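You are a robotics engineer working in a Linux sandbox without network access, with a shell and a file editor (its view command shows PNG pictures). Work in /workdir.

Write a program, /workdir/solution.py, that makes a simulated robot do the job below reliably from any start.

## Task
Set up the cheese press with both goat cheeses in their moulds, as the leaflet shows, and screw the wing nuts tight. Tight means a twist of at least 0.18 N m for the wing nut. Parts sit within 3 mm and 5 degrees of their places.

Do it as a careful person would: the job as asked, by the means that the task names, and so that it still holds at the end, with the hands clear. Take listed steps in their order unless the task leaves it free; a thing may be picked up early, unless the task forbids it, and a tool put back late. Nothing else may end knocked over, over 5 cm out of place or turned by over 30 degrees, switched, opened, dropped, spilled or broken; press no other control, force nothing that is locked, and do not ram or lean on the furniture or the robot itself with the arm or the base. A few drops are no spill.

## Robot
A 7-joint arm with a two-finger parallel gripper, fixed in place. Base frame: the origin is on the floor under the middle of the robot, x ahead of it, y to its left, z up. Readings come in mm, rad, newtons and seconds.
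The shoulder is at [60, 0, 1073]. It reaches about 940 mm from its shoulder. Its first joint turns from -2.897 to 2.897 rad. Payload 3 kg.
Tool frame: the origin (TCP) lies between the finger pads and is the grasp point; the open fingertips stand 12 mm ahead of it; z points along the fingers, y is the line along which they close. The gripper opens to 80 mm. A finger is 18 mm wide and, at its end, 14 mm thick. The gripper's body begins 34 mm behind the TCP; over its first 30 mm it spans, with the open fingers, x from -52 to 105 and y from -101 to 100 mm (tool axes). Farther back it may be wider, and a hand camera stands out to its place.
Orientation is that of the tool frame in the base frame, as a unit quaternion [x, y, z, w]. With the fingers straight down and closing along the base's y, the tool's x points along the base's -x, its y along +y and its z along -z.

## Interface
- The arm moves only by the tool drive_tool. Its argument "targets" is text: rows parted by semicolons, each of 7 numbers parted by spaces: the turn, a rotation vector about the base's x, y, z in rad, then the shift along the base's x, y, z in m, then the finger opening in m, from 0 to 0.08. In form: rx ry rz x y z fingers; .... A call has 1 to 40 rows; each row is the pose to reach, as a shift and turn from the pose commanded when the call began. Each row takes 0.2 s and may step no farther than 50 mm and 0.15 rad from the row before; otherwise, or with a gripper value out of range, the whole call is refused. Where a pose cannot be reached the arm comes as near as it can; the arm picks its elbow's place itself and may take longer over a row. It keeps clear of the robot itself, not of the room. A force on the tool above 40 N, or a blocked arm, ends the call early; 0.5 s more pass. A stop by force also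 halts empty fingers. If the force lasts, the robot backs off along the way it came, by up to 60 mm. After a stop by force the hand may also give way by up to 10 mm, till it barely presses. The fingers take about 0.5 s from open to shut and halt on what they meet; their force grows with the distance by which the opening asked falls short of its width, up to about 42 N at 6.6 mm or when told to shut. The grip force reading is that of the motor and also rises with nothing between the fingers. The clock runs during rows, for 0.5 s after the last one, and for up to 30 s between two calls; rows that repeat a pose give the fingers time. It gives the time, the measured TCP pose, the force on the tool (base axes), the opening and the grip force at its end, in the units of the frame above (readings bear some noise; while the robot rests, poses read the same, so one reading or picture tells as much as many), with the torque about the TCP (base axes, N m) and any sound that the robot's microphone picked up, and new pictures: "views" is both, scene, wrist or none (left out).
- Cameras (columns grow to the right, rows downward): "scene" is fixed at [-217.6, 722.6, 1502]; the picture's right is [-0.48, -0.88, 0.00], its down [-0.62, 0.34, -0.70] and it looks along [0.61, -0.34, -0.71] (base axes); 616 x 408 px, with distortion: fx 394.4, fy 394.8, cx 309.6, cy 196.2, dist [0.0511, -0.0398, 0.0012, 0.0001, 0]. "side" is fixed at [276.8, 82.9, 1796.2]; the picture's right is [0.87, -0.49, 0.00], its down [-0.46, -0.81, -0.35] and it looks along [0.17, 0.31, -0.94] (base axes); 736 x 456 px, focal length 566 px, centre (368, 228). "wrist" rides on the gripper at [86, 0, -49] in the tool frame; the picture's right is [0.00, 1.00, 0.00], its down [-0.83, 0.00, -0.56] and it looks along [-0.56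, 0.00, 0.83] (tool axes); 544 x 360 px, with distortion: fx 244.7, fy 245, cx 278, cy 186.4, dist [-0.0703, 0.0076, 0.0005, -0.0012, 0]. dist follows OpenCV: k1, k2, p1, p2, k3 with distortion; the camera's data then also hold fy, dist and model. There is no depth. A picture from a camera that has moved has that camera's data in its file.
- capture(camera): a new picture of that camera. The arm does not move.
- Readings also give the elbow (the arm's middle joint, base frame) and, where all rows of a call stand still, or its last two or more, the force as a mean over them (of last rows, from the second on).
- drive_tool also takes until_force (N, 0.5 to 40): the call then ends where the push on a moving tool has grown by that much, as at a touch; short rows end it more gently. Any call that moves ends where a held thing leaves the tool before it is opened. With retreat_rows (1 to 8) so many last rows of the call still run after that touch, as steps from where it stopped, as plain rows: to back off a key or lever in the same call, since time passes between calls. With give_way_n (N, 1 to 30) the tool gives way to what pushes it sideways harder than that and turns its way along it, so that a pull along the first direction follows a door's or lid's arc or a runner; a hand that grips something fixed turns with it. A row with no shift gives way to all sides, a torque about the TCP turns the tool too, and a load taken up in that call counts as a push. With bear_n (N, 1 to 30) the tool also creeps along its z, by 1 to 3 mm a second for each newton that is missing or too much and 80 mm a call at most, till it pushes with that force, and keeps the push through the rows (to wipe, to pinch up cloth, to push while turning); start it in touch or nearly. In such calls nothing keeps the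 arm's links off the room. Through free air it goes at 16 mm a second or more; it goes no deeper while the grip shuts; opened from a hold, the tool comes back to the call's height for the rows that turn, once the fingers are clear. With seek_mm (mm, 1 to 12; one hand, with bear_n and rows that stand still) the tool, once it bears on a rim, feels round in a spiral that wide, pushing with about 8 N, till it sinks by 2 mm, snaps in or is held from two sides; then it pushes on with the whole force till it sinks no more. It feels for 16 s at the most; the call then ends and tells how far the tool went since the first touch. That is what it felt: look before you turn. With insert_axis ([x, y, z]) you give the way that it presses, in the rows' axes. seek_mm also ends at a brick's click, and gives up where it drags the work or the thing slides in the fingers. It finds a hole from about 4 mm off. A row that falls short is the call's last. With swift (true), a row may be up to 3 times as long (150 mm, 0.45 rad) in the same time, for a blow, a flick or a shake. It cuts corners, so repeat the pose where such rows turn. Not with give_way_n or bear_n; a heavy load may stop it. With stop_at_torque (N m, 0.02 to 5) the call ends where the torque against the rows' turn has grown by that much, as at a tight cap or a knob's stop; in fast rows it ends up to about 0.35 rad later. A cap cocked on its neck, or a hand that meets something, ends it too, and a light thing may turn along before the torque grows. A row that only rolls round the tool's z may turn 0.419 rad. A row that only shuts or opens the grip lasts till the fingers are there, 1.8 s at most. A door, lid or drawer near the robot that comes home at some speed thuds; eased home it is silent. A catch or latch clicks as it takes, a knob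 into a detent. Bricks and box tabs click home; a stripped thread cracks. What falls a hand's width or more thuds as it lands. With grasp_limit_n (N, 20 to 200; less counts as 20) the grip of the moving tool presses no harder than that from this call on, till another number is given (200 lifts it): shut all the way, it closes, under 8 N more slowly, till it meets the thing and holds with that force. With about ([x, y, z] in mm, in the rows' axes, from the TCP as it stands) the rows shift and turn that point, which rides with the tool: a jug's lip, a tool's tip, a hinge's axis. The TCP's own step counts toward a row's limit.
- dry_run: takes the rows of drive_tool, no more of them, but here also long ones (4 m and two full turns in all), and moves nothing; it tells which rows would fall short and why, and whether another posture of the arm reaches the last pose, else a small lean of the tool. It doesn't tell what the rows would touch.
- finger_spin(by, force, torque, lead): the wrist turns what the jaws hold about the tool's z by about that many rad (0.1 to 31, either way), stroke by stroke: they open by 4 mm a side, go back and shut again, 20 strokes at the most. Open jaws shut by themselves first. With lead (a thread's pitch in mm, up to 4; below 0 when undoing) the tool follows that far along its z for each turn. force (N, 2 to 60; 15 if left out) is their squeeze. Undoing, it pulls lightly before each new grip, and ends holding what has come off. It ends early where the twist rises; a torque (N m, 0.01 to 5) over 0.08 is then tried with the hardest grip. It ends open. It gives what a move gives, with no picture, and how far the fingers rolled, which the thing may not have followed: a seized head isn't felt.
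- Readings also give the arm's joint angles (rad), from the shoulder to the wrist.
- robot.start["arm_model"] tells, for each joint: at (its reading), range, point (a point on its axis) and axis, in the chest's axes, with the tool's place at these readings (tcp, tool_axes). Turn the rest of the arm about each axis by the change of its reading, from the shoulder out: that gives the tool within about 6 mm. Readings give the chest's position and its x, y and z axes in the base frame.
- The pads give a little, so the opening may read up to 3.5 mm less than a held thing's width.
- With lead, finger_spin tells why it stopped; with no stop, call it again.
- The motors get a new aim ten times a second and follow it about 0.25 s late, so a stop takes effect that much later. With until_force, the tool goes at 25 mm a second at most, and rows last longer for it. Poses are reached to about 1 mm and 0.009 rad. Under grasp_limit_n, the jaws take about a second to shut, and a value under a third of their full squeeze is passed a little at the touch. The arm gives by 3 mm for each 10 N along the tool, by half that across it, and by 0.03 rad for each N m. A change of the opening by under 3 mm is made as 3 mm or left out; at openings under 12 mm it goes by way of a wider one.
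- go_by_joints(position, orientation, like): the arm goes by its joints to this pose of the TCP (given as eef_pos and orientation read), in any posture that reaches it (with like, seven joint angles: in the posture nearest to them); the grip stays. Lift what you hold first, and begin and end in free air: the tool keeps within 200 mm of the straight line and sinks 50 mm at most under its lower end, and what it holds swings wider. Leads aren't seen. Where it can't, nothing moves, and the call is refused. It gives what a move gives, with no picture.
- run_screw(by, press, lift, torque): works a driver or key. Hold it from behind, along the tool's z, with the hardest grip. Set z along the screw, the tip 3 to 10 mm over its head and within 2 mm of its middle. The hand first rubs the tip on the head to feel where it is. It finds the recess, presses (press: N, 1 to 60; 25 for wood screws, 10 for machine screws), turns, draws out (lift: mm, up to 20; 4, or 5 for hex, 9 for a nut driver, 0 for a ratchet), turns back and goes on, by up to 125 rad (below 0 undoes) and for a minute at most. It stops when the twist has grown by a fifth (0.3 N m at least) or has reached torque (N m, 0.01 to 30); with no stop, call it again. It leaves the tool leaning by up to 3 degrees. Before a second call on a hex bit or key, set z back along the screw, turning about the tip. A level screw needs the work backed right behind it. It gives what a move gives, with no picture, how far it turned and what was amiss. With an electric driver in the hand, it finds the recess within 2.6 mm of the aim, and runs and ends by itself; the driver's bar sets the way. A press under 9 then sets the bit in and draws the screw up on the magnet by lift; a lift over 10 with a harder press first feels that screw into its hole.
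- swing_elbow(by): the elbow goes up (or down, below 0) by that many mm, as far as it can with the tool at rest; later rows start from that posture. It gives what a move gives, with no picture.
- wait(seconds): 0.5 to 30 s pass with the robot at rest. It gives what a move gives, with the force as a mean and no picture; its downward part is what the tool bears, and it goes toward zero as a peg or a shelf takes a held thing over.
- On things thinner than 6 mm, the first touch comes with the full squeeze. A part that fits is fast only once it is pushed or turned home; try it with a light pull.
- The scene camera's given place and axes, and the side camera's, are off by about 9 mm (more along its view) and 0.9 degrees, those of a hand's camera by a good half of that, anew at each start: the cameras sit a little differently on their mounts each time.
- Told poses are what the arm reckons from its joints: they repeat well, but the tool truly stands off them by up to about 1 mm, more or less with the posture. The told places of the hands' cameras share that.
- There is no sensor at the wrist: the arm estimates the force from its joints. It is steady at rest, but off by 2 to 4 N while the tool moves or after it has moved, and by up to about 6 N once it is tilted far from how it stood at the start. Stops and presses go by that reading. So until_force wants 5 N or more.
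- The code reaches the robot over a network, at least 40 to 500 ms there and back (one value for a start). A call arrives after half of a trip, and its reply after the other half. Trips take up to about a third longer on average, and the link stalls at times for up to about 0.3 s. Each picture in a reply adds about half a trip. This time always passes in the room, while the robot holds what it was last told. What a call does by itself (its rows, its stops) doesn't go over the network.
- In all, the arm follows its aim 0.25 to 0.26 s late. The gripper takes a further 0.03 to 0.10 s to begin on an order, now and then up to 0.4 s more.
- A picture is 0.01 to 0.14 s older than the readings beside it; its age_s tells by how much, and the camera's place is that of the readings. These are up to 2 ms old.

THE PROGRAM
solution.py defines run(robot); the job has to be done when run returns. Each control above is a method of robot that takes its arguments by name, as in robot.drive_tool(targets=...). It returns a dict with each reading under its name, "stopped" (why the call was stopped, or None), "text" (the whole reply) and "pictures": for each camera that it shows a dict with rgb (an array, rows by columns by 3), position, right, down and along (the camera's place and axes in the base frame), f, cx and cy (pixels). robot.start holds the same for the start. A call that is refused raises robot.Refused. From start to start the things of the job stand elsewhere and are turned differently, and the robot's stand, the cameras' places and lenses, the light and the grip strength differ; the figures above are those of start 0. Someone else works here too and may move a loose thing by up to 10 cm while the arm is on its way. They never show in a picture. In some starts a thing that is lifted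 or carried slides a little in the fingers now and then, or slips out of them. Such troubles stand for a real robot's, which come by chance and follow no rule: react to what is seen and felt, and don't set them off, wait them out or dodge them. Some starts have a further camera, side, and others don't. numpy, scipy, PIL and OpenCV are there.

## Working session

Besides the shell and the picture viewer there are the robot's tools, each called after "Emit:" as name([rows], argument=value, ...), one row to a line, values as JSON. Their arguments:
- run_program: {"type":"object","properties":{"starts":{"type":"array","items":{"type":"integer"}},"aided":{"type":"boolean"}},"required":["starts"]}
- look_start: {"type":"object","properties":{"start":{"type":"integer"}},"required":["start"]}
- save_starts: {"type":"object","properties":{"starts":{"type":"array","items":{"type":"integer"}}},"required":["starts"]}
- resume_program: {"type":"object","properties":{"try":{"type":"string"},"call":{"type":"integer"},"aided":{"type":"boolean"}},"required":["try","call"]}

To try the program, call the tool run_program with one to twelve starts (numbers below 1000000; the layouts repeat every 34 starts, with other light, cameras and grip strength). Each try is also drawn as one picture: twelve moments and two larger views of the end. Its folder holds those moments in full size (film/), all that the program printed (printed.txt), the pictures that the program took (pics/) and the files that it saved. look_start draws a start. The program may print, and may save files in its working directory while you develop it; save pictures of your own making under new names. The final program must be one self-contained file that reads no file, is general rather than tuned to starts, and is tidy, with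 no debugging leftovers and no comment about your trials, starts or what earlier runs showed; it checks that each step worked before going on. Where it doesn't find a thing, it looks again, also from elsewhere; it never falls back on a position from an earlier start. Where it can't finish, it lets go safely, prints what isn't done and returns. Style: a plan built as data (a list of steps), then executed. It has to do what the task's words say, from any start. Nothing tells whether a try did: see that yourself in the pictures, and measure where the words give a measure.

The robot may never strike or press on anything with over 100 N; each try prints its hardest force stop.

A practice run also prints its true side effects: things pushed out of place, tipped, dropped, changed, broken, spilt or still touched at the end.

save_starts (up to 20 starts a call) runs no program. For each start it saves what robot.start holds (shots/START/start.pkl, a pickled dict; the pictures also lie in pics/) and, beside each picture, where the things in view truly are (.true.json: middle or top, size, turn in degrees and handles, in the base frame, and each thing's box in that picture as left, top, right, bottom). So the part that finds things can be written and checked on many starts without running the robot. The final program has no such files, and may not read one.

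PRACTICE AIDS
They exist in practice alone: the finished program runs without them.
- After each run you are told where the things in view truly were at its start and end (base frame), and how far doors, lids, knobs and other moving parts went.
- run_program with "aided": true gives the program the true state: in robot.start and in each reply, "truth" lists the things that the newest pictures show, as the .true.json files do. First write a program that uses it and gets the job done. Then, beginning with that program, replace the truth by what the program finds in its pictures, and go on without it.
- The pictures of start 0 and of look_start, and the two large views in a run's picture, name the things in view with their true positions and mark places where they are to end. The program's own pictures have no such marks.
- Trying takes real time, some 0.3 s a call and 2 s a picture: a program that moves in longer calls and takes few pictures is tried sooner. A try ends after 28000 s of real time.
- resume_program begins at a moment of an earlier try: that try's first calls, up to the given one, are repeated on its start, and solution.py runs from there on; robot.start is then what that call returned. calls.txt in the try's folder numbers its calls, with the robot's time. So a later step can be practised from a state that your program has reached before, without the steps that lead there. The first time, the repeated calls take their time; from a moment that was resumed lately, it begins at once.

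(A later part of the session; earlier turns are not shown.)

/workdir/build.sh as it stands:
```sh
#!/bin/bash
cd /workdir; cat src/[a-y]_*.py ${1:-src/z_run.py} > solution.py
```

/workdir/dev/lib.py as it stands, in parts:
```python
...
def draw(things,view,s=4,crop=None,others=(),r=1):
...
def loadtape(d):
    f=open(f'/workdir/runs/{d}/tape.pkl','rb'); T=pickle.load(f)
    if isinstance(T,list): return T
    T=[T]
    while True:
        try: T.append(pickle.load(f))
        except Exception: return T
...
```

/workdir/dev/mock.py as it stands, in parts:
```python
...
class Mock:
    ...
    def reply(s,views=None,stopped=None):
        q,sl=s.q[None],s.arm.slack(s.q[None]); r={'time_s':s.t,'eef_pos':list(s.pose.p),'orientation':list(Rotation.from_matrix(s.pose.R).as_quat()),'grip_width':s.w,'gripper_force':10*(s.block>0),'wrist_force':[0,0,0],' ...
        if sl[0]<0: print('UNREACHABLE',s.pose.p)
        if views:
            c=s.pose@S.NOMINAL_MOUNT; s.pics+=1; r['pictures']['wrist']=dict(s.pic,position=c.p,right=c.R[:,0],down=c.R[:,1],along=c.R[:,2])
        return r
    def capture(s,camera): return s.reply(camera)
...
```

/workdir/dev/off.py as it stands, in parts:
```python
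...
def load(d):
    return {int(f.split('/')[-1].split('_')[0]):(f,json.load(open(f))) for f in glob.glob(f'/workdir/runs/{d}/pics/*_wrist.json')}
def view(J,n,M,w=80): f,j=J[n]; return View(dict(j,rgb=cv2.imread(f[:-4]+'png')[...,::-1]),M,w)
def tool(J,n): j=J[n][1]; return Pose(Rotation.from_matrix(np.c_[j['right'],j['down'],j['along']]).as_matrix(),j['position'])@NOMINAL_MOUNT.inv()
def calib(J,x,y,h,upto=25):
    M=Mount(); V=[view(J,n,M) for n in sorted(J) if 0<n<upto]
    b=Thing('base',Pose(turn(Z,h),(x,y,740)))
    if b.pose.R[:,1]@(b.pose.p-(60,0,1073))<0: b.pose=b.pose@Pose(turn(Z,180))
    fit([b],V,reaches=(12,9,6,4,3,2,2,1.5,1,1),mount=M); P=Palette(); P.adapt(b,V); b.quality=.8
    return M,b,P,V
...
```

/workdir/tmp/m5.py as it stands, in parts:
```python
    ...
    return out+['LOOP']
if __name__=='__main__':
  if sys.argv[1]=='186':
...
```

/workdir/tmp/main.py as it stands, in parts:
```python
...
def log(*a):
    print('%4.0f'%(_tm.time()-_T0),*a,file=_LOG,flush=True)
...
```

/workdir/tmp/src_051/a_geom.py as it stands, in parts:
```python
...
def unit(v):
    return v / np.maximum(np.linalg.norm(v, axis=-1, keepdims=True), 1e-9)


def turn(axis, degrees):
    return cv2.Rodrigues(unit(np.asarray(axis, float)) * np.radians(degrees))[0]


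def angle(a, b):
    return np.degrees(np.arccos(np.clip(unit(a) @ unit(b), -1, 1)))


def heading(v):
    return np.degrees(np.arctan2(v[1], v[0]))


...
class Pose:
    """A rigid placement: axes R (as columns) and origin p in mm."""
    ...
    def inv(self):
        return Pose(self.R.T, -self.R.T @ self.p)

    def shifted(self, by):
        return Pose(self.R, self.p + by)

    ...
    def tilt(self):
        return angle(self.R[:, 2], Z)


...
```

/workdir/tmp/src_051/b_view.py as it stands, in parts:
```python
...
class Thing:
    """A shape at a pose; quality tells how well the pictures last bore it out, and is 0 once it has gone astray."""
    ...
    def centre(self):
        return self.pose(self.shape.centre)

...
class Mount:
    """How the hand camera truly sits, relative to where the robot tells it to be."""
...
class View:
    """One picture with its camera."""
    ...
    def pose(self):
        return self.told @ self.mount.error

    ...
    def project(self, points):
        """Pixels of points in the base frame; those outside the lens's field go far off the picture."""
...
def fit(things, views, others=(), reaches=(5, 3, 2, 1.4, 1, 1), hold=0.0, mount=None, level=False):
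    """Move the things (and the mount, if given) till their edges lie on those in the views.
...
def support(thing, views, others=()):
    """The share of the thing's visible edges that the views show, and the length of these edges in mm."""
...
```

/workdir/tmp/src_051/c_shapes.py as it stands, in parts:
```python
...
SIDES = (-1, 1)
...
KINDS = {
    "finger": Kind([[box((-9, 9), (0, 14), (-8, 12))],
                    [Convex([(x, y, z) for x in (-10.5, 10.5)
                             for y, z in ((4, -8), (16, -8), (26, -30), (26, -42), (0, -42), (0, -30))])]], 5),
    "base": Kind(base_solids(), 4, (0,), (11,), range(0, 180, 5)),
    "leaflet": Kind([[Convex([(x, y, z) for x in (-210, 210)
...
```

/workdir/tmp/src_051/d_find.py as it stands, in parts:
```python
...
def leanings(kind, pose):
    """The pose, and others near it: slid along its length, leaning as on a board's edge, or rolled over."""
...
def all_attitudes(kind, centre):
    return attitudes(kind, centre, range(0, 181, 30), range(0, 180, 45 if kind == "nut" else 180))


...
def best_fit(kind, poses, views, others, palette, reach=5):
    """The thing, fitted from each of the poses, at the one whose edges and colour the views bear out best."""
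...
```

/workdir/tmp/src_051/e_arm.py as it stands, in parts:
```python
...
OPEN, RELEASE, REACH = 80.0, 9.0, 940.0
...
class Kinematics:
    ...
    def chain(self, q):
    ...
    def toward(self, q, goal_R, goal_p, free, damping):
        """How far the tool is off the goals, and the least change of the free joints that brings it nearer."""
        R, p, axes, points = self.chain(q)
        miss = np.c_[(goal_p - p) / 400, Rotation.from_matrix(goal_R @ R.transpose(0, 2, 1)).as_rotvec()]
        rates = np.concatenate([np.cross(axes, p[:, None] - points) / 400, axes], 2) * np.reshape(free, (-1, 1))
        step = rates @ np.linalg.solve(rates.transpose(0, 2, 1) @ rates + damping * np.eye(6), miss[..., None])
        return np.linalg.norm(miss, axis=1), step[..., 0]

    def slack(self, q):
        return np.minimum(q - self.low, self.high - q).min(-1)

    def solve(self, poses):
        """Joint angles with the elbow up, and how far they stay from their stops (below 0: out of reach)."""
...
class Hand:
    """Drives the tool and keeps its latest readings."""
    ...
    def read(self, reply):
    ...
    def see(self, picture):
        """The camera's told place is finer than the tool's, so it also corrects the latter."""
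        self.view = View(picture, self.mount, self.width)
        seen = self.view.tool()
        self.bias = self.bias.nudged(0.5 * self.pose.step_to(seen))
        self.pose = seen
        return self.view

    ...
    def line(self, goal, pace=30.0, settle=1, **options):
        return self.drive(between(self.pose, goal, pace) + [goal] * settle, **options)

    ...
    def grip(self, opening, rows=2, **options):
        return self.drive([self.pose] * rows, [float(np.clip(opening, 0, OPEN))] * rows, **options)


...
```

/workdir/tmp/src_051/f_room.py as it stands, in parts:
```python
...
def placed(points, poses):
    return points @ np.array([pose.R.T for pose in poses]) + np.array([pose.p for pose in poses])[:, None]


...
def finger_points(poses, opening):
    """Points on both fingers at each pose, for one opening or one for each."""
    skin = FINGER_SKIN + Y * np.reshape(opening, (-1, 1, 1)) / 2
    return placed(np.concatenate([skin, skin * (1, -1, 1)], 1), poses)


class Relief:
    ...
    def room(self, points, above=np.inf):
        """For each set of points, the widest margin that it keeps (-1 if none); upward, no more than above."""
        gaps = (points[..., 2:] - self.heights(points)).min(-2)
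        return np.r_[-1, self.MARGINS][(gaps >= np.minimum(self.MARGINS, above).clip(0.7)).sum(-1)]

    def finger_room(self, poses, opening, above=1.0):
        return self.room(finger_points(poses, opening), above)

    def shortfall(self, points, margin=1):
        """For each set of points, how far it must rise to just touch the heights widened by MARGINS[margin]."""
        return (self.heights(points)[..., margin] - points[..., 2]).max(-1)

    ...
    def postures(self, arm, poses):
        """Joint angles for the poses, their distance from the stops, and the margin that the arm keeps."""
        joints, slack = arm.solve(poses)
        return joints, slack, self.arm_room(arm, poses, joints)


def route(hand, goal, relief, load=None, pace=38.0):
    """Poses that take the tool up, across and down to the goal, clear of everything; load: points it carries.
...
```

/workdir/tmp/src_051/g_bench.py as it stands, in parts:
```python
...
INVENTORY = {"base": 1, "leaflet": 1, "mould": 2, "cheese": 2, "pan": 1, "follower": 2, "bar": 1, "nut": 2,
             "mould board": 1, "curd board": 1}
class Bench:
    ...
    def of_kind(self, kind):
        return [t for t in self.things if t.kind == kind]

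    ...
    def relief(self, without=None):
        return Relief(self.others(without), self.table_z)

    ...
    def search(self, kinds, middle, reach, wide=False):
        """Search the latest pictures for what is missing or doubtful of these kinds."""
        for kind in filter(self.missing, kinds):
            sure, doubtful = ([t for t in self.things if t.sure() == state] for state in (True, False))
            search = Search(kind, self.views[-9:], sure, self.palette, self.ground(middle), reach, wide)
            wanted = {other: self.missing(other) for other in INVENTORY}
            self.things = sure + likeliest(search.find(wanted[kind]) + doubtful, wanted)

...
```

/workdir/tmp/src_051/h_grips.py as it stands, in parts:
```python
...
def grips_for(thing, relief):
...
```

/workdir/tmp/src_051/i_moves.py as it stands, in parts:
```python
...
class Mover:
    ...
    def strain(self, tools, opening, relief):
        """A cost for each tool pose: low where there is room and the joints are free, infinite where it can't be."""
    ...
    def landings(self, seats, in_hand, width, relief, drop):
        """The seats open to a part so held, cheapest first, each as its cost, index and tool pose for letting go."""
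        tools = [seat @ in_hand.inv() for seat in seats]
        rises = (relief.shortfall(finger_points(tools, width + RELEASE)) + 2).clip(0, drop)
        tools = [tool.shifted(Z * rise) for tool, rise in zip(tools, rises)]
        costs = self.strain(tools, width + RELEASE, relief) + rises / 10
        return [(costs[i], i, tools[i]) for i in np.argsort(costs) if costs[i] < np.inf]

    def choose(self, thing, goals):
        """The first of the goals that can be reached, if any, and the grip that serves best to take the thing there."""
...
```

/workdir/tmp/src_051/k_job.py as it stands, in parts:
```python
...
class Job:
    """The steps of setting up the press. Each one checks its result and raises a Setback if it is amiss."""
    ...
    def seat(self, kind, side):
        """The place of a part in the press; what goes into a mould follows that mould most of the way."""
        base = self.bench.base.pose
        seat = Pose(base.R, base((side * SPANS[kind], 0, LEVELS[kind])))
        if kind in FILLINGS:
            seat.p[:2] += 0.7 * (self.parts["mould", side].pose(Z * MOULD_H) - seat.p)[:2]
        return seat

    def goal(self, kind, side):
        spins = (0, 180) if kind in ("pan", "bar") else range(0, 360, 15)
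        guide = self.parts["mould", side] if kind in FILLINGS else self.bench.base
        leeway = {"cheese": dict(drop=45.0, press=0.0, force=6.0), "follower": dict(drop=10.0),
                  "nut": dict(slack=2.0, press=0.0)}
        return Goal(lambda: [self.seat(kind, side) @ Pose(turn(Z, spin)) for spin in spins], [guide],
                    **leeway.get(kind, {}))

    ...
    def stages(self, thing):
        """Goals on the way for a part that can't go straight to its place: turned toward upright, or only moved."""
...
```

```bash
cd /workdir && cat >> dev/off.py <<'E'
class Still:
    class Refused(Exception): pass
    def __init__(s,n): s.start=pickle.load(open(f'/workdir/shots/{n}/start.pkl','rb'))
def ojob(d,x,y,h,far=(1,10),done=()):
    """a Job as after the survey, from a run's pictures; the kinds in done are put in their seats"""
    import os
    J=load(d); job=Job(Still(d.split('start')[1])); B=job.bench; cache=f'/workdir/tmp/oj_{d}.pkl'
    if os.path.exists(cache):
        me,th,g,ti=pickle.load(open(cache,'rb')); job.hand.mount.error=Pose(*me); B.palette.green,B.palette.tints=g,ti
        for k,R,p,q in th: t=Thing(k,Pose(R,p)); t.quality=q; B.things.append(t)
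        B.base=B.of_kind('base')[0]
    else:
        ns=sorted(n for n in J if n>0); M,b,P,V=calib(J,x,y,h,ns[10]+1); job.hand.mount.error=M.error; B.base=b; B.things=[b]; B.palette=P
        B.views=[v for v in V if v.tool().p[2]>1040][-9:]; B.search(INVENTORY,b.pose(Y*40),(570,330))
        pickle.dump(((M.error.R,M.error.p),[(t.kind,t.pose.R,t.pose.p,t.quality) for t in B.things],P.green,P.tints),open(cache,'wb'))
    for k in done:
        for t,s in zip(B.of_kind(k),(0,) if k in('pan','bar') else SIDES): job.parts[k,s]=t; t.pose=job.seat(k,s)
    return job,J
def seen(job,J,kind,ns,near,w=80):
    V=[view(J,n,job.hand.mount,w) for n in ns]; o=[t for t in job.bench.things if t.kind!=kind]
    return best_fit(kind,all_attitudes(kind,np.array(near,float)) if KINDS[kind].tumbles else leanings(kind,near),V,o,job.bench.palette,9),V
def at(job,T):
    h=job.hand; h.pose=T; h.joints=h.arm.solve([T])[0][0]
ALL=('pan','mould','cheese','follower','bar')
E
cat > tmp/o4.py <<'E'
import sys; sys.path.insert(0,'/workdir/dev')
from off import *
job,J=ojob('051_start199',533,-83,-88,done=ALL); B,m=job.bench,job.mover
for t in B.things: print(t.kind,'%.2f'%t.quality,t.centre().round(1),'%.0f'%heading(t.pose.R[:,0]),'%.0f'%t.pose.tilt())
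print('shoulder',job.hand.arm.shoulder)
B.things=[t for t in B.things if t.kind!='nut']
for ns,near in (((236,237),(632,-322,757)),((270,274),(637,-380,757)),((285,286),(637,-380,757)),((353,354),(637,-380,757)),((390,391),(648,-380,757))):
    t,V=seen(job,J,'nut',ns,near); B.things.append(t)
    print(ns,'q%.2f'%t.quality,t.centre().round(1),'tilt %.0f roll %.0f top %.0f'%(t.pose.tilt(),np.degrees(np.arcsin(t.pose.R[2,0])),heading(t.pose.R[:,2])),'low %.1f'%t.pose(t.shape.points)[:,2].min())
    G=[g for g in grips_for(t,B.relief(t)) if not g.makeshift]
    c=m.strain([t.pose@g.pose for g in G],[g.opening for g in G],B.relief()) if G else []
    print('  proper',len(G),'takeable',np.isfinite(c).sum(),[(round(angle((t.pose@g.pose).R[:,2],-Z)),[len(m.landings(job.goal('nut',s).seats(),g.pose.inv(),g.width,B.relief(t),0)) for s in SIDES]) for g,x in zip(G,c) if np.isfinite(x)][:12])
    B.things.remove(t)
E
python3 tmp/o4.py
```

```text
base 0.80 [533.6 -83.  802. ] -88 0
leaflet 0.85 [837.9 -94.5 873. ] -89 0
mould 0.83 [532.4 -41.  786. ] -88 0
mould 0.81 [ 534.9 -124.9  786. ] -88 0
cheese 0.92 [532.4 -41.  780. ] -88 0
cheese 0.77 [ 534.9 -124.9  780. ] -88 0
pan 0.71 [533.6 -83.  764. ] -88 0
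follower 0.83 [532.4 -41.  817. ] -88 0
follower 0.81 [ 534.9 -124.9  817. ] -88 0
bar 0.69 [533.6 -82.9 844. ] -88 0
nut 0.68 [ 705.6 -430.3  749.2] 0 100
nut 0.67 [ 705.7 -335.4  748.2] -51 89
mould board 0.72 [591.7 203.5 748. ] -90 0
curd board 0.81 [ 581.4 -336.   744. ] -90 0
shoulder [  60.    -0.1 1073.1]
(236, 237) q0.70 [ 632.6 -321.2  756.7] tilt 90 roll -19 top -118 low 747.3
  proper 36 takeable 36 [(0, [15, 14]), (0, [14, 13]), (0, [12, 11]), (0, [9, 10]), (0, [9, 10]), (0, [9, 9]), (0, [15, 14]), (0, [14, 13]), (0, [12, 11]), (0, [9, 10]), (0, [9, 10]), (0, [9, 9])]
(270, 274) q0.77 [ 633.8 -379.3  754.5] tilt 91 roll -16 top -126 low 745.0
  proper 0 takeable 0 []
(285, 286) q0.78 [ 633.3 -380.9  754.7] tilt 90 roll -17 top -126 low 745.2
  proper 0 takeable 0 []
(353, 354) q0.81 [ 632.4 -384.2  756.9] tilt 89 roll -17 top -99 low 747.3
  proper 84 takeable 84 [(0, [15, 13]), (5, [12, 9]), (0, [15, 13]), (5, [11, 9]), (0, [13, 11]), (5, [17, 16]), (5, [10, 9]), (0, [10, 10]), (5, [16, 15]), (5, [10, 9]), (0, [10, 10]), (5, [12, 13])]
(390, 391) q0.64 [ 647.6 -383.9  755.9] tilt 90 roll -18 top -77 low 746.5
  proper 0 takeable 0 []
```

```bash
cd /workdir && cat > tmp/probe.py <<'E'


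def run(robot):
    h=Hand(robot); h.opening=0.0
    def show(tag):
        r=robot.capture(camera='wrist'); h.see(r['pictures']['wrist'])
        print(tag,h.pose.p.round(1),h.reply['wrist_force'],h.reply['grip_width'],h.reply['gripper_force'],[(t['name'][-4:],t['centre'],t.get('tilt')) for t in r.get('truth',[]) if 'nut' in t['name'] or 'base' in t['name']])
    print(robot.start['stopped'],robot.start['eef_pos'])
    show('after descent')
    for i in range(4):
        h.line(h.pose.shifted(-Z*1.5),0.6,until_force=12); print(h.reply['stopped']); show('press')
E
./build.sh tmp/probe.py
```

```text
(no output)
```

Emit:
resume_program(try="051_start191", call=167, aided=true)

```text
start 191: the program ran to its end; ended at 493 s after 9 calls; force stops 0; side effects: cp nut0 is still touched; picture: runs/053_start191/film.png
truly, at the start (base frame, mm): cheese press base middle [538.0, -179.0, 802.0], turned -85.0 degrees; whey pan middle [451.0, 65.0, 756.0], turned 35.0 degrees; cheese mould middle [582.0, 233.0, 775.0], turned -3.0 degrees; fresh goat cheese middle [506.0, -390.0, 765.0], turned -90.0 degrees; wooden follower middle [589.0, -390.0, 768.0], turned -90.0 degrees; cheese mould middle [609.0, 50.0, 775.0], turned -90.0 degrees; fresh goat cheese middle [506.0, -480.0, 765.0], turned -90.0 degrees; wooden follower middle [610.0, -521.0, 768.0], turned 51.0 degrees; pressure bar middle [686.0, 105.0, 763.0], turned -90.0 degrees; wing nut middle [658.0, -357.0, 757.0], turned -149.0 degrees; wing nut middle [687.0, -528.0, 757.0], turned -45.0 degrees; mould board middle [591.0, 105.0, 748.0], turned -90.0 degrees
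truly, at the end (base frame, mm): cheese press base middle [538.0, -179.0, 802.0], turned -85.0 degrees; whey pan middle [539.0, -179.0, 764.0], turned 95.0 degrees; cheese mould middle [542.0, -221.0, 786.0], turned -56.0 degrees; fresh goat cheese middle [535.0, -137.0, 780.0], turned 132.0 degrees; wooden follower middle [535.0, -138.0, 817.0], turned 92.0 degrees; cheese mould middle [535.0, -138.0, 786.0], turned -137.0 degrees; fresh goat cheese middle [542.0, -222.0, 780.0], turned -96.0 degrees; wooden follower middle [543.0, -222.0, 817.0], turned 161.0 degrees; pressure bar middle [538.0, -179.0, 847.0], turned -85.0 degrees; wing nut middle [528.0, -88.0, 867.0], turned -96.0 degrees; wing nut middle [687.0, -528.0, 757.0], turned -45.0 degrees; mould board middle [591.0, 105.0, 748.0], turned -90.0 degrees; cheese press leaflet middle [857.0, -189.0, 873.0], turned -90.0 degrees; curd board middle [581.0, -435.0, 744.0], turned -90.0 degrees
stopped in row 6: the force on the tool changed by as much as was asked; the commanded pose now lies on the row's line, as far along as the tool got [529.2, -75.7, 882.5]
after descent [529.4 -75.5 882.7] [-2.2, -0.2, 0.7] 43.7 24.8 [('base', [538.0, -179.0, 802.0], 0), (' nut', [529.0, -80.0, 875.0], 2), (' nut', [687.0, -528.0, 757.0], 90)]
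None
press [529.4 -75.5 882.7] [-2.5, 0.0, 3.7] 43.7 24.9 [('base', [538.0, -179.0, 802.0], 0), (' nut', [529.0, -80.0, 875.0], 2), (' nut', [687.0, -528.0, 757.0], 90)]
None
press [529.3 -75.6 881.9] [-4.7, -0.5, 8.7] 43.5 25.0 [('base', [538.0, -179.0, 802.0], 0), (' nut', [529.0, -80.0, 875.0], 4), (' nut', [687.0, -528.0, 757.0], 90)]
stopped in row 4: the held thing left the tool; the commanded pose is now the measured one
press [528.8 -76.3 881.9] [-6.2, -2.4, 5.4] 4.1 24.9 [('base', [538.0, -179.0, 802.0], 0), (' nut', [528.0, -88.0, 867.0], 56), (' nut', [687.0, -528.0, 757.0], 90)]
None
press [528.8 -76.2 881.8] [-7.9, -0.8, 12.0] 3.9 24.8 [('base', [538.0, -179.0, 802.0], 0), (' nut', [528.0, -88.0, 867.0], 56), (' nut', [687.0, -528.0, 757.0], 90)]
```

```bash
cd /workdir
ls runs/*/tape.pkl | sed 's/runs.//; s/.tape.pkl//' | tr '\n' ' '; df -h /workdir | tail -1; nproc; free -g | head -2; grep -n -A14 "CHOOSE nut final" runs/040_start113/log.txt | cut -c1-200 | head -24
```

```text
007_start0 008_start0 009_start0 010_start0 011_start0 012_start0 013_start0 014_start0 015_start0 016_start0 017_start0 018_start0 019_start1 019_start2 019_start3 019_start5 020_start11 020_start19 020_start20 020_start29 020_start33 020_start6 020_start8 020_start9 024_start0 024_start10 024_start12 024_start13 024_start14 024_start15 024_start16 024_start17 024_start18 024_start21 024_start4 024_start7 026_start11 026_start22 026_start23 026_start25 026_start26 026_start27 026_start28 026_start30 026_start31 026_start32 026_start33 033_start33 034_start68 034_start69 034_start70 034_start71 034_start73 034_start75 034_start80 034_start81 034_start82 034_start83 034_start88 034_start97 035_start75 036_start75 037_start88 038_start73 039_start75 040_start113 040_start118 040_start119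 040_start120 040_start123 040_start124 040_start127 040_start128 040_start129 040_start132 040_start133 040_start135 041_start132 042_start140 042_start141 042_start142 042_start143 042_start144 042_start145 042_start146 042_start147 042_start148 042_start149 042_start150 042_start151 043_start143 044_start142 045_start152 045_start153 045_start154 045_start155 045_start156 045_start157 045_start158 045_start159 045_start160 045_start161 045_start162 045_start163 046_start156 049_start186 050_start186 /dev/vda        252G   13G   69G  16% /
2
               total        used        free      shared  buff/cache   available
Mem:               3           0           3           0           0           3
210: 942 CHOOSE nut final w45 o65 c5.3  lean 5
211- 947 #138 drive 3 {'views': 'wrist'} t448 [743.6 -107.9 793.5] F[0.9 -0.7 1.1] M-0.21 w65.0 g0.0 q3 -0.19 q7 0.28 
212- 947 REFIT nut q0.88 d[0.0 -0.0 0.4] r[0.1 0.3 -0.2] err[-0.8 -0.9 -0.3] tilt 89.9/90
213- 950 #139 drive 5 {'until_force': 8} t451 [742.8 -106.8 763.5] F[-0.5 0.1 -0.3] M-0.08 w65.0 g0.1 q3 -0.18 q7 0.28 
214- 956 #140 drive 19 {'until_force': 6} t455 [743.3 -106.6 760.6] F[0.7 -0.7 -0.2] M-0.12 w65.0 g0.0 q3 -0.18 q7 0.29 stopped in row 19: the force on the tool changed by as much as was asked; the co
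215- 958 #141 drive 2  t456 [743.2 -106.6 761.6] F[1.1 -1.1 -0.6] M-0.08 w65.0 g0.1 q3 -0.18 q7 0.28 
216- 960 #142 drive 2 {'grasp_limit_n': 200} t458 [743.3 -106.6 761.5] F[1.2 -1.0 -0.6] M-0.10 w43.2 g37.2 q3 -0.18 q7 0.28 
217- 963 #143 drive 5  t460 [743.7 -107.7 781.1] F[3.0 -1.2 -1.2] M-0.09 w43.2 g37.5 q3 -0.18 q7 0.28 
218- 978 #144 drive 39 {'views': 'wrist'} t469 [576.5 171.0 887.5] F[1.6 4.4 -4.2] M0.45 w43.2 g37.6 q3 0.66 q7 -2.36 
219- 980 #145 swing  {'by': 200} t471 [576.6 171.0 887.6] F[1.6 4.4 -4.3] M0.45 w43.2 g38.0 q3 0.66 q7 -2.36 
220- 982 #146 swing  {'by': 200} t472 [576.5 170.9 887.6] F[1.9 4.9 -3.8] M0.51 w43.2 g37.3 q3 0.66 q7 -2.36 
221- 984 #147 swing  {'by': 200} t473 [576.9 171.1 887.5] F[0.7 1.8 -3.5] M0.19 w43.2 g37.4 q3 0.28 q7 -2.52 
222- 986 EXAM q0.84 d[0.4 -0.2 -0.4] r[-0.2 1.1 -0.0]
223- 986 REFIT base None d[0.0 0.0 0.0] r[0.0 0.0 0.0] err[-1.0 -0.8 0.0] tilt 0.1/0
224- 988 #149 drive 1  t475 [576.1 170.4 888.2] F[2.6 2.3 -4.0] M0.21 w43.2 g37.6 q3 0.28 q7 -2.52 
--
236:1019 CHOOSE nut final w45 o65 c5.5  lean 0
237-1031 #157 drive 35 {'views': 'wrist'} t506 [738.3 -238.9 791.4] F[0.0 -0.8 -1.6] M-0.06 w65.0 g0.0 q3 -0.57 q7 0.92 
238-1032 #158 swing  {'by': 200} t507 [738.9 -239.0 791.5] F[0.5 0.6 -1.1] M-0.08 w65.0 g0.1 q3 -0.33 q7 1.04 
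239-1033 #159 swing  {'by': 200} t509 [739.1 -238.8 791.0] F[1.0 -1.1 -0.5] M-0.16 w65.0 g0.0 q3 -0.17 q7 1.13 
240-1034 REFIT nut q0.89 d[-0.2 -0.4 0.9] r[-1.3 0.2 -0.3] err[-1.1 -0.9 -0.4] tilt 90.5/90
241-1036 #161 drive 5 {'until_force': 8} t511 [737.9 -239.2 763.7] F[2.2 0.5 0.5] M0.05 w65.0 g0.0 q3 -0.17 q7 1.14 
242-1042 #162 drive 22 {'until_force': 6} t516 [737.6 -239.4 759.9] F[0.1 0.5 1.9] M0.06 w65.0 g0.1 q3 -0.17 q7 1.14 stopped in row 20: the force on the tool changed by as much as was asked; the comma
243-1043 #163 drive 2  t518 [739.3 -239.1 760.0] F[0.7 0.1 0.6] M0.02 w65.0 g0.1 q3 -0.18 q7 1.16 
```

```bash
cd /workdir && cat > tmp/n1.py <<'E'
import sys; sys.path.insert(0,'/workdir/dev')
from off import *
import os
out=[]
for d in sorted(x.split('/')[-2] for x in glob.glob('/workdir/runs/0[34]*/tape.pkl')):
    if d[:3] not in('034','040','042','045'): continue
    L=open(f'/workdir/runs/{d}/log.txt').read().splitlines(); T=None; arm=False; call=0; step=None
    for i,l in enumerate(L):
        m=re.search(r' #(\d+) ',l)
        if m: call=int(m[1])
        m=re.search(r'STEP (.*) call (\d+)',l)
        if m: step=m.groups()
        if 'CHOOSE' in l: arm='nut final' in l
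        if 'EXAM' in l and arm:
            arm=False; T=T or loadtape(d); f=f'/workdir/runs/{d}/state_{step[1]}.pkl'
            if not os.path.exists(f): continue
            S=pickle.load(open(f,'rb')); n=call+1 if T[call+1][0]=='capture' else call
            r=T[n][2]
            if 'wrist' not in (r.get('pictures') or {}): continue
            side=-1 if 'left' in step[0] else 1
            j=next((k for k in range(i,len(L)) if 'LETGO' in L[k] or 'SETBACK' in L[k]),i); seg=L[i:j+1]
            drives=[x for x in seg if 'until_force' in x]
            later=[t['centre'] for c in T[n+5:] for t in (c[2].get('truth') or []) if t['name']=='wing nut' and t['centre'][2]>855 and t['tilt']<5]
            tr=[t for t in r.get('truth') or [] if t['name']=='wing nut']
            out.append(dict(d=d,n=n,side=side,pic=r['pictures']['wrist'],w=T[call][2]['grip_width'],g=T[call][2]['gripper_force'],mount=S['mount'],things=S['things'],truth=tr,later=later,drives=len(drives),end=seg[-1]))
pickle.dump(out,open('/workdir/tmp/hover.pkl','wb')); print(len(out))
E
time python3 tmp/n1.py
cat > tmp/n2.py <<'E'
import sys; sys.path.insert(0,'/workdir/dev')
from off import *
D=pickle.load(open('/workdir/tmp/hover.pkl','rb'))
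def prep(e):
    M=Mount(); M.error=Pose(*e['mount']); v=View(e['pic'],M,e['w']); th=[Thing(k,Pose(R,p)) for k,R,p,q,_ in e['things']]
    b=[t for t in th if t.kind=='base'][0]; bar=[t for t in th if t.kind=='bar'][0]; T=v.tool(); best=None
    for a in ((-18,18) if e['w']>30 else (0,)):
        t=Thing('nut',Pose(turn(Z,(heading(T.R[:,1]) if e['w']>30 else heading(T.R[:,1])+90)+a),b.pose((102*e['side'],0,132))))
        fit([t],[v],(),(4,3,2,1.4,1,1)); q=support(t,[v])[0]
        if best is None or q>best[0]: best=q,t
    return v,b,bar,best[1],best[0]
if __name__=='__main__':
    ims=[]
    for e in D[::5]:
        v,b,bar,t,q=prep(e); im=draw([t,b,bar],v,s=4,others=[t,b,bar]); c=(v.project(b.pose((102*e['side'],0,120)))+.5)*4
        im=cv2.getRectSubPix(im,(260,260),tuple(map(float,c))); cv2.putText(im,'%s %d L%.0f'%(e['d'][9:],e['drives'],angle(v.tool().R[:,2],-Z)),(3,15),0,.55,(255,255,0),2); ims.append(im)
    ims=ims[:18]; cv2.imwrite('/workdir/tmp/h.png',np.vstack([np.hstack(ims[i:i+6]) for i in (0,6,12)]))
E
python3 tmp/n2.py
```

```text
92
real	0m8.459s
user	0m3.164s
sys	0m3.021s
```

View /workdir/tmp/h.png

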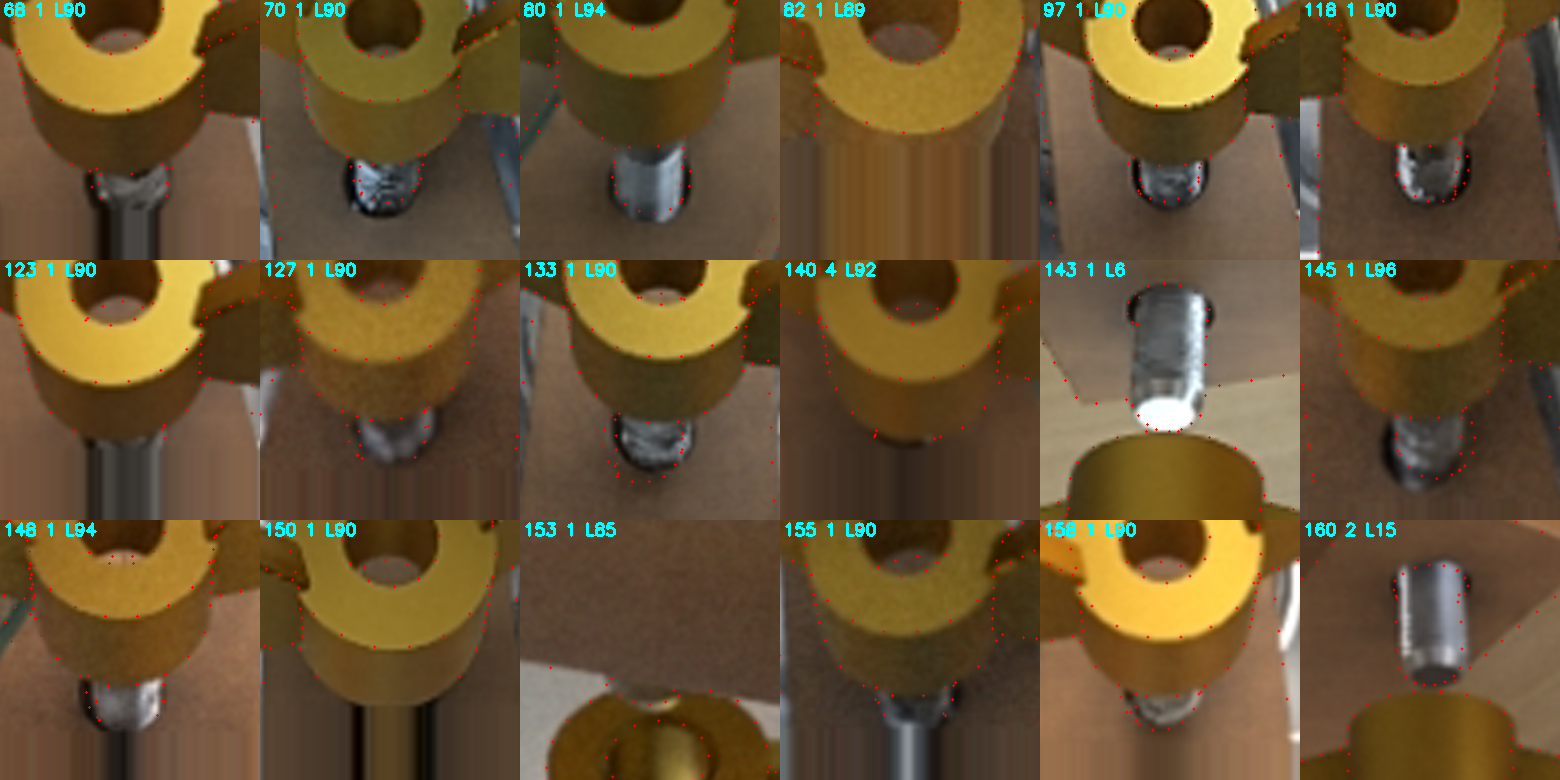

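```bash
cd /workdir && cat > tmp/n3.py <<'E'
import sys; sys.path.insert(0,'/workdir/tmp')
from n2 import *
R=[]
for e in D:
    if not e['truth'] or not e['later']: continue
    v,b,bar,t,q=prep(e); T=v.tool()
    if angle(T.R[:,2],-Z)<60 or q<.6: continue
    rod=b.pose((102*e['side'],0,124)); tr=min((np.array(x['centre']) for x in e['truth']),key=lambda c:np.linalg.norm(c-rod))
    la=np.array([c for c in e['later'] if np.linalg.norm(np.array(c)-rod)<20])
    if not len(la): continue
    trod=la.mean(0); A=np.c_[unit(T.R[:,2]*(1,1,0)),np.cross(Z,unit(T.R[:,2]*(1,1,0))),Z]
    en=(t.centre()-tr)@A; er=(rod-trod)@A; R.append(np.r_[en,er[:2],(en-er)[:2],e['drives']])
    print(e['d'][9:],e['side'],'nut err',en.round(1),'rod err',er[:2].round(1),'rel',(en-er)[:2].round(1),e['drives'],'g%.0f'%e['g'],'fwd.u %.1f'%(A[:,0]@b.pose.R[:,0]*e['side']))
R=np.array(R); print(R.mean(0).round(2),R.std(0).round(2))
E
python3 tmp/n3.py
```

```text
68 -1 nut err [-1.7  0.1  0.1] rod err [ 0.3 -0.1] rel [-1.9  0.2] 1 g25 fwd.u -1.0
68 1 nut err [-1.   0.2  0.6] rod err [-0.4 -0. ] rel [-0.6  0.2] 1 g25 fwd.u -1.0
69 -1 nut err [ 0.2 -0.9  0.1] rod err [0.  0.6] rel [ 0.2 -1.4] 1 g40 fwd.u -0.9
69 1 nut err [-0.2 -1.   0.6] rod err [-0.3 -0.7] rel [ 0.1 -0.3] 1 g40 fwd.u -1.0
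70 -1 nut err [-1.5 -0.3 -0. ] rod err [-4.1 -0.9] rel [2.6 0.6] 1 g42 fwd.u -1.0
70 1 nut err [-0.6  0.7 -0.3] rod err [ 1.7 -0.3] rel [-2.3  1.1] 1 g41 fwd.u -1.0
71 -1 nut err [-1.7  0.   0.4] rod err [-0.6 -0.8] rel [-1.1  0.8] 1 g31 fwd.u -1.0
71 1 nut err [-0.4  0.2 -0.4] rod err [0.7 0.5] rel [-1.2 -0.3] 1 g31 fwd.u -1.0
73 -1 nut err [-1.2  0.8  0.8] rod err [0.3 0.5] rel [-1.5  0.4] 1 g23 fwd.u -1.0
73 1 nut err [-0.9  0.8  0.7] rod err [-0.3 -0.9] rel [-0.6  1.7] 2 g23 fwd.u -1.0
80 -1 nut err [-0.9 -1.  -0.3] rod err [ 0.9 -0.4] rel [-1.7 -0.6] 1 g31 fwd.u -0.9
80 1 nut err [-1.3  0.4 -0.9] rod err [-1.1  0.5] rel [-0.3 -0.1] 1 g31 fwd.u -1.0
81 -1 nut err [-1.1 -0.5  1.3] rod err [ 0.1 -0.4] rel [-1.2 -0.1] 1 g36 fwd.u -1.0
82 -1 nut err [-1.3 -0.7  0.8] rod err [-0.7 -0.3] rel [-0.7 -0.4] 1 g41 fwd.u -1.0
82 1 nut err [ 0.2 -0.2  0.4] rod err [ 1.1 -0.1] rel [-0.9 -0.1] 1 g38 fwd.u -1.0
83 1 nut err [-1.   0.7  0.8] rod err [-0.1  0. ] rel [-0.9  0.7] 1 g24 fwd.u -1.0
88 -1 nut err [-0.6 -1.2  1.2] rod err [ 0.  -0.1] rel [-0.7 -1.1] 1 g38 fwd.u -1.0
97 -1 nut err [-0.7 -1.   0.6] rod err [ 0.9 -0.5] rel [-1.6 -0.5] 1 g31 fwd.u -1.0
97 1 nut err [-1.6  0.1  0.2] rod err [-0.7  0. ] rel [-0.9  0. ] 1 g31 fwd.u -1.0
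113 -1 nut err [-0.8  0.5 -1.3] rod err [0.8 0.4] rel [-1.6  0.1] 1 g37 fwd.u 0.3
113 1 nut err [-1.2  1.7  0.7] rod err [-0.1  0.4] rel [-1.1  1.3] 1 g38 fwd.u -1.0
118 -1 nut err [-0.3 -0.1  0.3] rod err [0.4 0.3] rel [-0.7 -0.4] 1 g42 fwd.u -1.0
118 1 nut err [-1.5  0.4  0.4] rod err [-0.4 -1.2] rel [-1.1  1.6] 1 g43 fwd.u -1.0
119 -1 nut err [-0.3 -0.5  0.3] rod err [ 0.1 -0.5] rel [-0.5 -0.1] 1 g31 fwd.u -1.0
120 -1 nut err [-1.7 -0.   1.3] rod err [-0.8  0.4] rel [-0.9 -0.4] 1 g32 fwd.u -1.0
120 1 nut err [-0.9 -0.2 -0.5] rod err [ 0.1 -1.3] rel [-1.   1.2] 1 g32 fwd.u -0.9
123 -1 nut err [-1.3  0.8  0.3] rod err [0.3 0.8] rel [-1.5  0. ] 1 g34 fwd.u -1.0
123 1 nut err [-0.7 -0.5 -0.9] rod err [ 0.2 -0.4] rel [-0.9 -0.1] 1 g35 fwd.u -1.0
124 -1 nut err [-1.9 -0.3  0.5] rod err [-1.7 -1.4] rel [-0.2  1.1] 1 g33 fwd.u -1.0
124 1 nut err [ 0.1  0.6 -0.4] rod err [0.8 0.3] rel [-0.7  0.2] 1 g34 fwd.u -1.0
127 -1 nut err [-0.9 -0.3  0.6] rod err [-0.2  0.1] rel [-0.7 -0.4] 1 g30 fwd.u -1.0
127 1 nut err [-0.3 -1.   1.6] rod err [-0.1 -1.2] rel [-0.2  0.1] 1 g28 fwd.u -1.0
128 -1 nut err [-0.6 -0.8  1.2] rod err [0.6 0.2] rel [-1.2 -0.9] 1 g25 fwd.u -1.0
128 1 nut err [-0.2  0.4  0.4] rod err [-0.3 -0.1] rel [0.  0.5] 1 g25 fwd.u -1.0
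129 -1 nut err [-2.   0.   0.9] rod err [-0.8 -0.1] rel [-1.3  0.2] 1 g21 fwd.u -1.0
129 1 nut err [ 0.5 -0.6 -0.1] rod err [0.1 0.1] rel [ 0.4 -0.7] 1 g22 fwd.u -1.0
133 -1 nut err [-0.4 -1.2  1.1] rod err [ 0.4 -0.1] rel [-0.8 -1.1] 1 g32 fwd.u -1.0
133 1 nut err [-0.8  0.6  0.2] rod err [-1.1  0. ] rel [0.3 0.6] 1 g32 fwd.u -1.0
135 -1 nut err [-1.6 -0.5  1.3] rod err [-0.5  0.5] rel [-1.1 -1. ] 1 g33 fwd.u -1.0
135 1 nut err [-0.3 -0.1  1.5] rod err [0.6 0.2] rel [-0.9 -0.3] 1 g33 fwd.u -1.0
[-0.86 -0.1   0.4  -0.09 -0.15 -0.77  0.06  1.02] [0.61 0.66 0.68 0.92 0.55 0.8  0.73 0.16]
```

```bash
cd /workdir && cat > tmp/o5.py <<'E'
import sys; sys.path.insert(0,'/workdir/dev')
from off import *
for d,b,rng in (('051_start194',(532,-84,-86),(12,40)),('051_start197',(588,-135,-87),(14,75)),('051_start189',(561,363,-41),(30,75))):
    job,J=ojob(d,*b); B=job.bench; print(d,[(t.kind,B.base.pose.inv()(t.centre()).round(0).tolist(),round(t.pose.tilt())) for t in B.things if t.kind in('pan','mould','bar','leaflet','mould board')],'shoulder uv',B.base.pose.inv()(job.hand.arm.shoulder).round(0))
    print(' | '.join('%d %s L%.0f y%.0f'%(n,B.base.pose.inv()(tool(J,n).p).round(0).astype(int).tolist(),angle(tool(J,n).R[:,2],-Z),heading(tool(J,n).R[:,0])) for n in sorted(J) if rng[0]<=n<=rng[1]))
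E
python3 tmp/o5.py; cat runs/051_start194/calls.txt | tail -7
```

```text
051_start194 [('leaflet', [27.0, 294.0, 133.0], 0), ('mould', [-206.0, 47.0, 35.0], 0), ('mould', [-371.0, 25.0, 36.0], 0), ('pan', [-229.0, -56.0, 13.0], 7), ('bar', [-277.0, 173.0, 22.0], 1), ('mould board', [-284.0, 78.0, 8.0], 0)] shoulder uv [-115. -466.  333.]
13 [8, 31, 170] L0 y-10 | 15 [22, -44, 164] L20 y-90 | 16 [-18, -25, 170] L0 y150 | 18 [-240, -39, 116] L20 y178 | 20 [-221, -20, 112] L20 y-80 | 21 [-236, -96, 59] L8 y-97
051_start197 [('leaflet', [-81.0, 286.0, 133.0], 0), ('mould', [-203.0, -78.0, 32.0], 12), ('mould', [-341.0, 91.0, 36.0], 1), ('pan', [-335.0, 1.0, 19.0], 3), ('bar', [-281.0, 165.0, 21.0], 0), ('mould board', [-287.0, 70.0, 8.0], 0)] shoulder uv [-166. -519.  333.]
14 [-38, -108, 315] L0 y166 | 16 [181, -72, 315] L0 y145 | 17 [356, 2, 311] L20 y-76 | 19 [99, 24, 311] L20 y-56 | 20 [-190, 70, 310] L20 y-27 | 22 [14, -26, 171] L20 y-56 | 24 [-10, -31, 170] L0 y165 | 26 [-18, 35, 168] L20 y104 | 27 [-354, 18, 119] L20 y160 | 30 [-354, 18, 120] L20 y160 | 31 [-321, -8, 121] L0 y-118 | 33 [-330, -36, 54] L30 y92 | 38 [-330, -36, 54] L30 y92 | 43 [6, -37, 51] L30 y93 | 45 [-371, -38, 54] L30 y70 | 48 [-370, -37, 54] L30 y70 | 53 [-439, 23, 177] L20 y123 | 55 [-359, -66, 184] L0 y-176 | 56 [-317, 47, 184] L20 y-94 | 58 [-356, 31, 117] L20 y-94 | 59 [-355, -16, 120] L0 y-156 | 61 [-353, -16, 120] L0 y-156 | 62 [-384, 20, 116] L20 y142 | 63 [-374, -35, 53] L30 y-111 | 66 [-375, -35, 53] L30 y-111 | 70 [2, -38, 51] L30 y-87 | 75 [17, 3, 128] L0 y-74
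051_start189 [('leaflet', [24.0, 284.0, 133.0], 0), ('mould', [-183.0, 68.0, 35.0], 0), ('mould', [-325.0, 62.0, 35.0], 0), ('pan', [-248.0, -71.0, 16.0], 0), ('bar', [-267.0, 164.0, 22.0], 2), ('mould board', [-295.0, 58.0, 8.0], 0)] shoulder uv [-145. -602.  332.]
33 [0, -38, 48] L0 y-41 | 38 [0, -39, 76] L0 y-41 | 40 [-181, 42, 109] L20 y-9 | 41 [-183, 68, 114] L0 y53 | 43 [-182, 68, 89] L0 y-20 | 48 [-72, -33, 129] L1 y-163 | 50 [-241, -1, 82] L1 y41 | 56 [-206, 57, 202] L0 y19 | 57 [-166, -59, 187] L20 y-41 | 58 [-263, -1, 213] L20 y-143 | 60 [-245, 26, 108] L20 y-143 | 61 [-245, 27, 108] L20 y-41 | 62 [-325, 61, 114] L0 y-15 | 64 [-325, 61, 113] L0 y-115 | 65 [-326, 62, 88] L0 y-177 | 70 [-41, 0, 81] L0 y170 | 75 [-41, -1, 80] L0 y170
12 78.2 s drive_tool
13 83.2 s drive_tool
14 88.8 s drive_tool
15 92.0 s drive_tool
16 93.4 s drive_tool
17 95.2 s drive_tool
18 101.6 s drive_tool
```

```bash
cd /workdir && cat > tmp/o6.py <<'E'
import sys; sys.path.insert(0,'/workdir/dev')
from off import *
def why(job,t,in_hand,width,goal):
    B,m=job.bench,job.mover; rel=B.relief(t)
    for seat in goal.seats():
        T=seat@in_hand.inv(); q,sl,room=rel.postures(job.hand.arm,[T])
        print('   seat fingers',rel.finger_room([T],width+RELEASE),'short %.1f'%rel.shortfall(finger_points([T],width+RELEASE))[0],'slack %.2f'%sl[0],'room',room,'q7 %.2f q5 %.2f'%(q[0,6],q[0,4]),'uv',B.base.pose.inv()(T.p).round(1),'yaw %.0f'%heading(T.R[:,0]))
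for d,b,ns,hov in (('051_start194',(532,-84,-86),(18,20),21),('051_start197',(588,-135,-87),(30,31),38)):
    job,J=ojob(d,*b); B,m=job.bench,job.mover; t=B.of_kind('pan')[0]
    f,V=seen(job,J,'pan',ns,t.pose); t.pose=f.pose; print(d,'pan',t.centre().round(1),'tilt %.1f'%t.pose.tilt(),'q%.2f'%f.quality,job.hand.arm.low[6],job.hand.arm.high[6])
    at(job,tool(J,ns[1])); goal=job.goal('pan',0); g,grip=m.choose(t,[goal]); T=t.pose@grip.pose
    print(' grip',B.base.pose.inv()(T.p).round(1),'lean %.0f yaw %.0f'%(angle(T.R[:,2],-Z),heading(T.R[:,0])),grip.pose.p.round(1),grip.opening)
    why(job,t,grip.pose.inv(),2,goal)
    H=tool(J,hov); T=Pose(H.R,(*H.p[:2],T.p[2])); ih=T.inv()@t.pose; why(job,t,ih,1.5,goal)
    at(job,T.shifted(Z*20)); job.hand.opening=0; B.things.remove(t); rel=B.relief(); load=ih(t.shape.points)
    for _,i,tl in m.landings(goal.seats(),ih,1.5,rel,0):
        hover=tl.shifted(Z*(max(rel.shortfall(tl(load),4),0)+8)); w=route(job.hand,hover,rel,load); print('  route',i,w and len(w),job.hand.joints.round(2),job.hand.arm.solve([hover])[0].round(2))
    if '197' in d:
        for n in (43,70):
            v=view(J,n,job.hand.mount,2); t.pose=job.seat('pan',0).shifted(Z*22); fit([t],[v],(),(5,4,3,2,1.4,1,1),2); print(n,support(t,[v])); ih=v.tool().inv()@t.pose; print(ih.inv().p.round(1)); why(job,t,ih,1.5,goal)
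job,J=ojob('051_start189',561,363,-41,done=('pan',)); B,m=job.bench,job.mover
t=min(B.of_kind('mould'),key=lambda t:abs(B.base.pose.inv()(t.pose.p)[0])); H=tool(J,43); T=Pose(H.R,(*H.p[:2],748+44)); ih=T.inv()@t.pose
at(job,T.shifted(Z*20)); job.hand.opening=0; B.things.remove(t); rel=B.relief(); load=ih(t.shape.points)
for _,i,tl in m.landings(job.goal('mould',-1).seats(),ih,55,rel,0)[:3]:
    hover=tl.shifted(Z*(max(rel.shortfall(tl(load),4),0)+8)); w=route(job.hand,hover,rel,load); print([(k+1,*B.base.pose.inv()(p.p).round().astype(int).tolist(),round(heading(p.R[:,0]))) for k,p in enumerate(w)][::2])
E
python3 tmp/o6.py
```

```text
051_start194 pan [460.3 140.4 754.9] tilt 7.5 q0.74 -3.64774 2.07694
 grip [-236.6  -95.3   20.2] lean 12 yaw -99 [ 0.9 38.  19.4] 14
   seat fingers [18.] short -6.5 slack 0.78 room [18.] q7 0.97 q5 0.40 uv [ 0.9 38.  34.4] yaw 94
   seat fingers [18.] short -6.5 slack 0.51 room [18.] q7 -1.17 q5 -0.73 uv [ -0.9 -38.   34.4] yaw -86
   seat fingers [18.] short -7.7 slack 0.73 room [18.] q7 1.34 q5 0.00 uv [-0.2 38.  34.4] yaw 94
   seat fingers [18.] short -7.7 slack 0.48 room [18.] q7 -1.84 q5 0.00 uv [  0.2 -38.   34.4] yaw -86
  route 0 None [ 0.2   0.31  0.    2.68 -1.1   0.03 -0.15] [[-0.16  0.45  0.    2.31  0.    0.39  1.34]]
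  route 1 None [ 0.2   0.31  0.    2.68 -1.1   0.03 -0.15] [[-0.2   0.32  0.    2.57  0.    0.24 -1.84]]
051_start197 pan [571.1 201.  755.4] tilt 0.5 q0.70 -3.64774 2.07694Traceback (most recent call last):
  File "/workdir/tmp/o6.py", line 11, in <module>
    at(job,tool(J,ns[1])); goal=job.goal('pan',0); g,grip=m.choose(t,[goal]); T=t.pose@grip.pose
                                                                                       ^^^^^^^^^
AttributeError: 'NoneType' object has no attribute 'pose'
```

```bash
cd /workdir && python3 - <<'E'
s=open('tmp/o6.py').read()
s=s.replace("g,grip=m.choose(t,[goal]); T=t.pose@grip.pose","g,grip=m.choose(t,chain([goal],job.stages(t))); print(' final',g is goal); T=t.pose@grip.pose")
s=s.replace("    if '197' in d:","""    if '194' in d:
        q=job.hand.joints[None]
        for k in range(1,14):
            P=job.hand.pose.shifted(Z*13*k)
            for _ in range(2): e,st=job.hand.arm.toward(q,P.R,P.p,1,1e-4); q=q+st
            if k%2: print('  up',13*k,e.round(3),q.round(2),job.hand.arm.slack(q).round(2))
        print(job.hand.arm.low,job.hand.arm.high,load.shape,rel.room(np.concatenate([finger_points([job.hand.pose.shifted(Z*100)],0),placed(load,[job.hand.pose.shifted(Z*100)])],1)))
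    if '197' in d:""")
open('tmp/o6.py','w').write(s)
E
python3 tmp/o6.py | tail -n +8
```

```text
  route 0 None [ 0.2   0.31  0.    2.68 -1.1   0.03 -0.15] [[-0.16  0.45  0.    2.31  0.    0.39  1.34]]
  route 1 None [ 0.2   0.31  0.    2.68 -1.1   0.03 -0.15] [[-0.2   0.32  0.    2.57  0.    0.24 -1.84]]
  up 13 [0.005] [[ 0.12  0.26  0.09  2.71 -0.99  0.06 -0.26]] [0.32]
  up 39 [0.005] [[-0.02  0.15  0.27  2.78 -0.73  0.12 -0.48]] [0.26]
  up 65 [0.005] [[-0.13  0.04  0.45  2.82 -0.39  0.17 -0.74]] [0.21]
  up 91 [0.007] [[-0.11 -0.08  0.51  2.84 -0.08  0.24 -0.97]] [0.19]
  up 117 [0.005] [[-0.05 -0.18  0.48  2.84  0.07  0.34 -1.08]] [0.2]
  up 143 [0.003] [[-0.01 -0.27  0.45  2.83  0.13  0.43 -1.13]] [0.21]
  up 169 [0.002] [[ 0.01 -0.35  0.43  2.81  0.16  0.53 -1.15]] [0.22]
[-2.862 -1.728 -2.862  0.5   -2.862 -0.576 -3.648] [2.862 1.728 2.862 3.037 2.862 3.124 2.077] (1216, 3) [18.]
051_start197 pan [571.1 201.  755.4] tilt 0.5 q0.70 -3.64774 2.07694
 final FalseTraceback (most recent call last):
  File "/workdir/tmp/o6.py", line 11, in <module>
    at(job,tool(J,ns[1])); goal=job.goal('pan',0); g,grip=m.choose(t,chain([goal],job.stages(t))); print(' final',g is goal); T=t.pose@grip.pose
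                                                                                                                                       ^^^^^^^^^
AttributeError: 'NoneType' object has no attribute 'pose'
```

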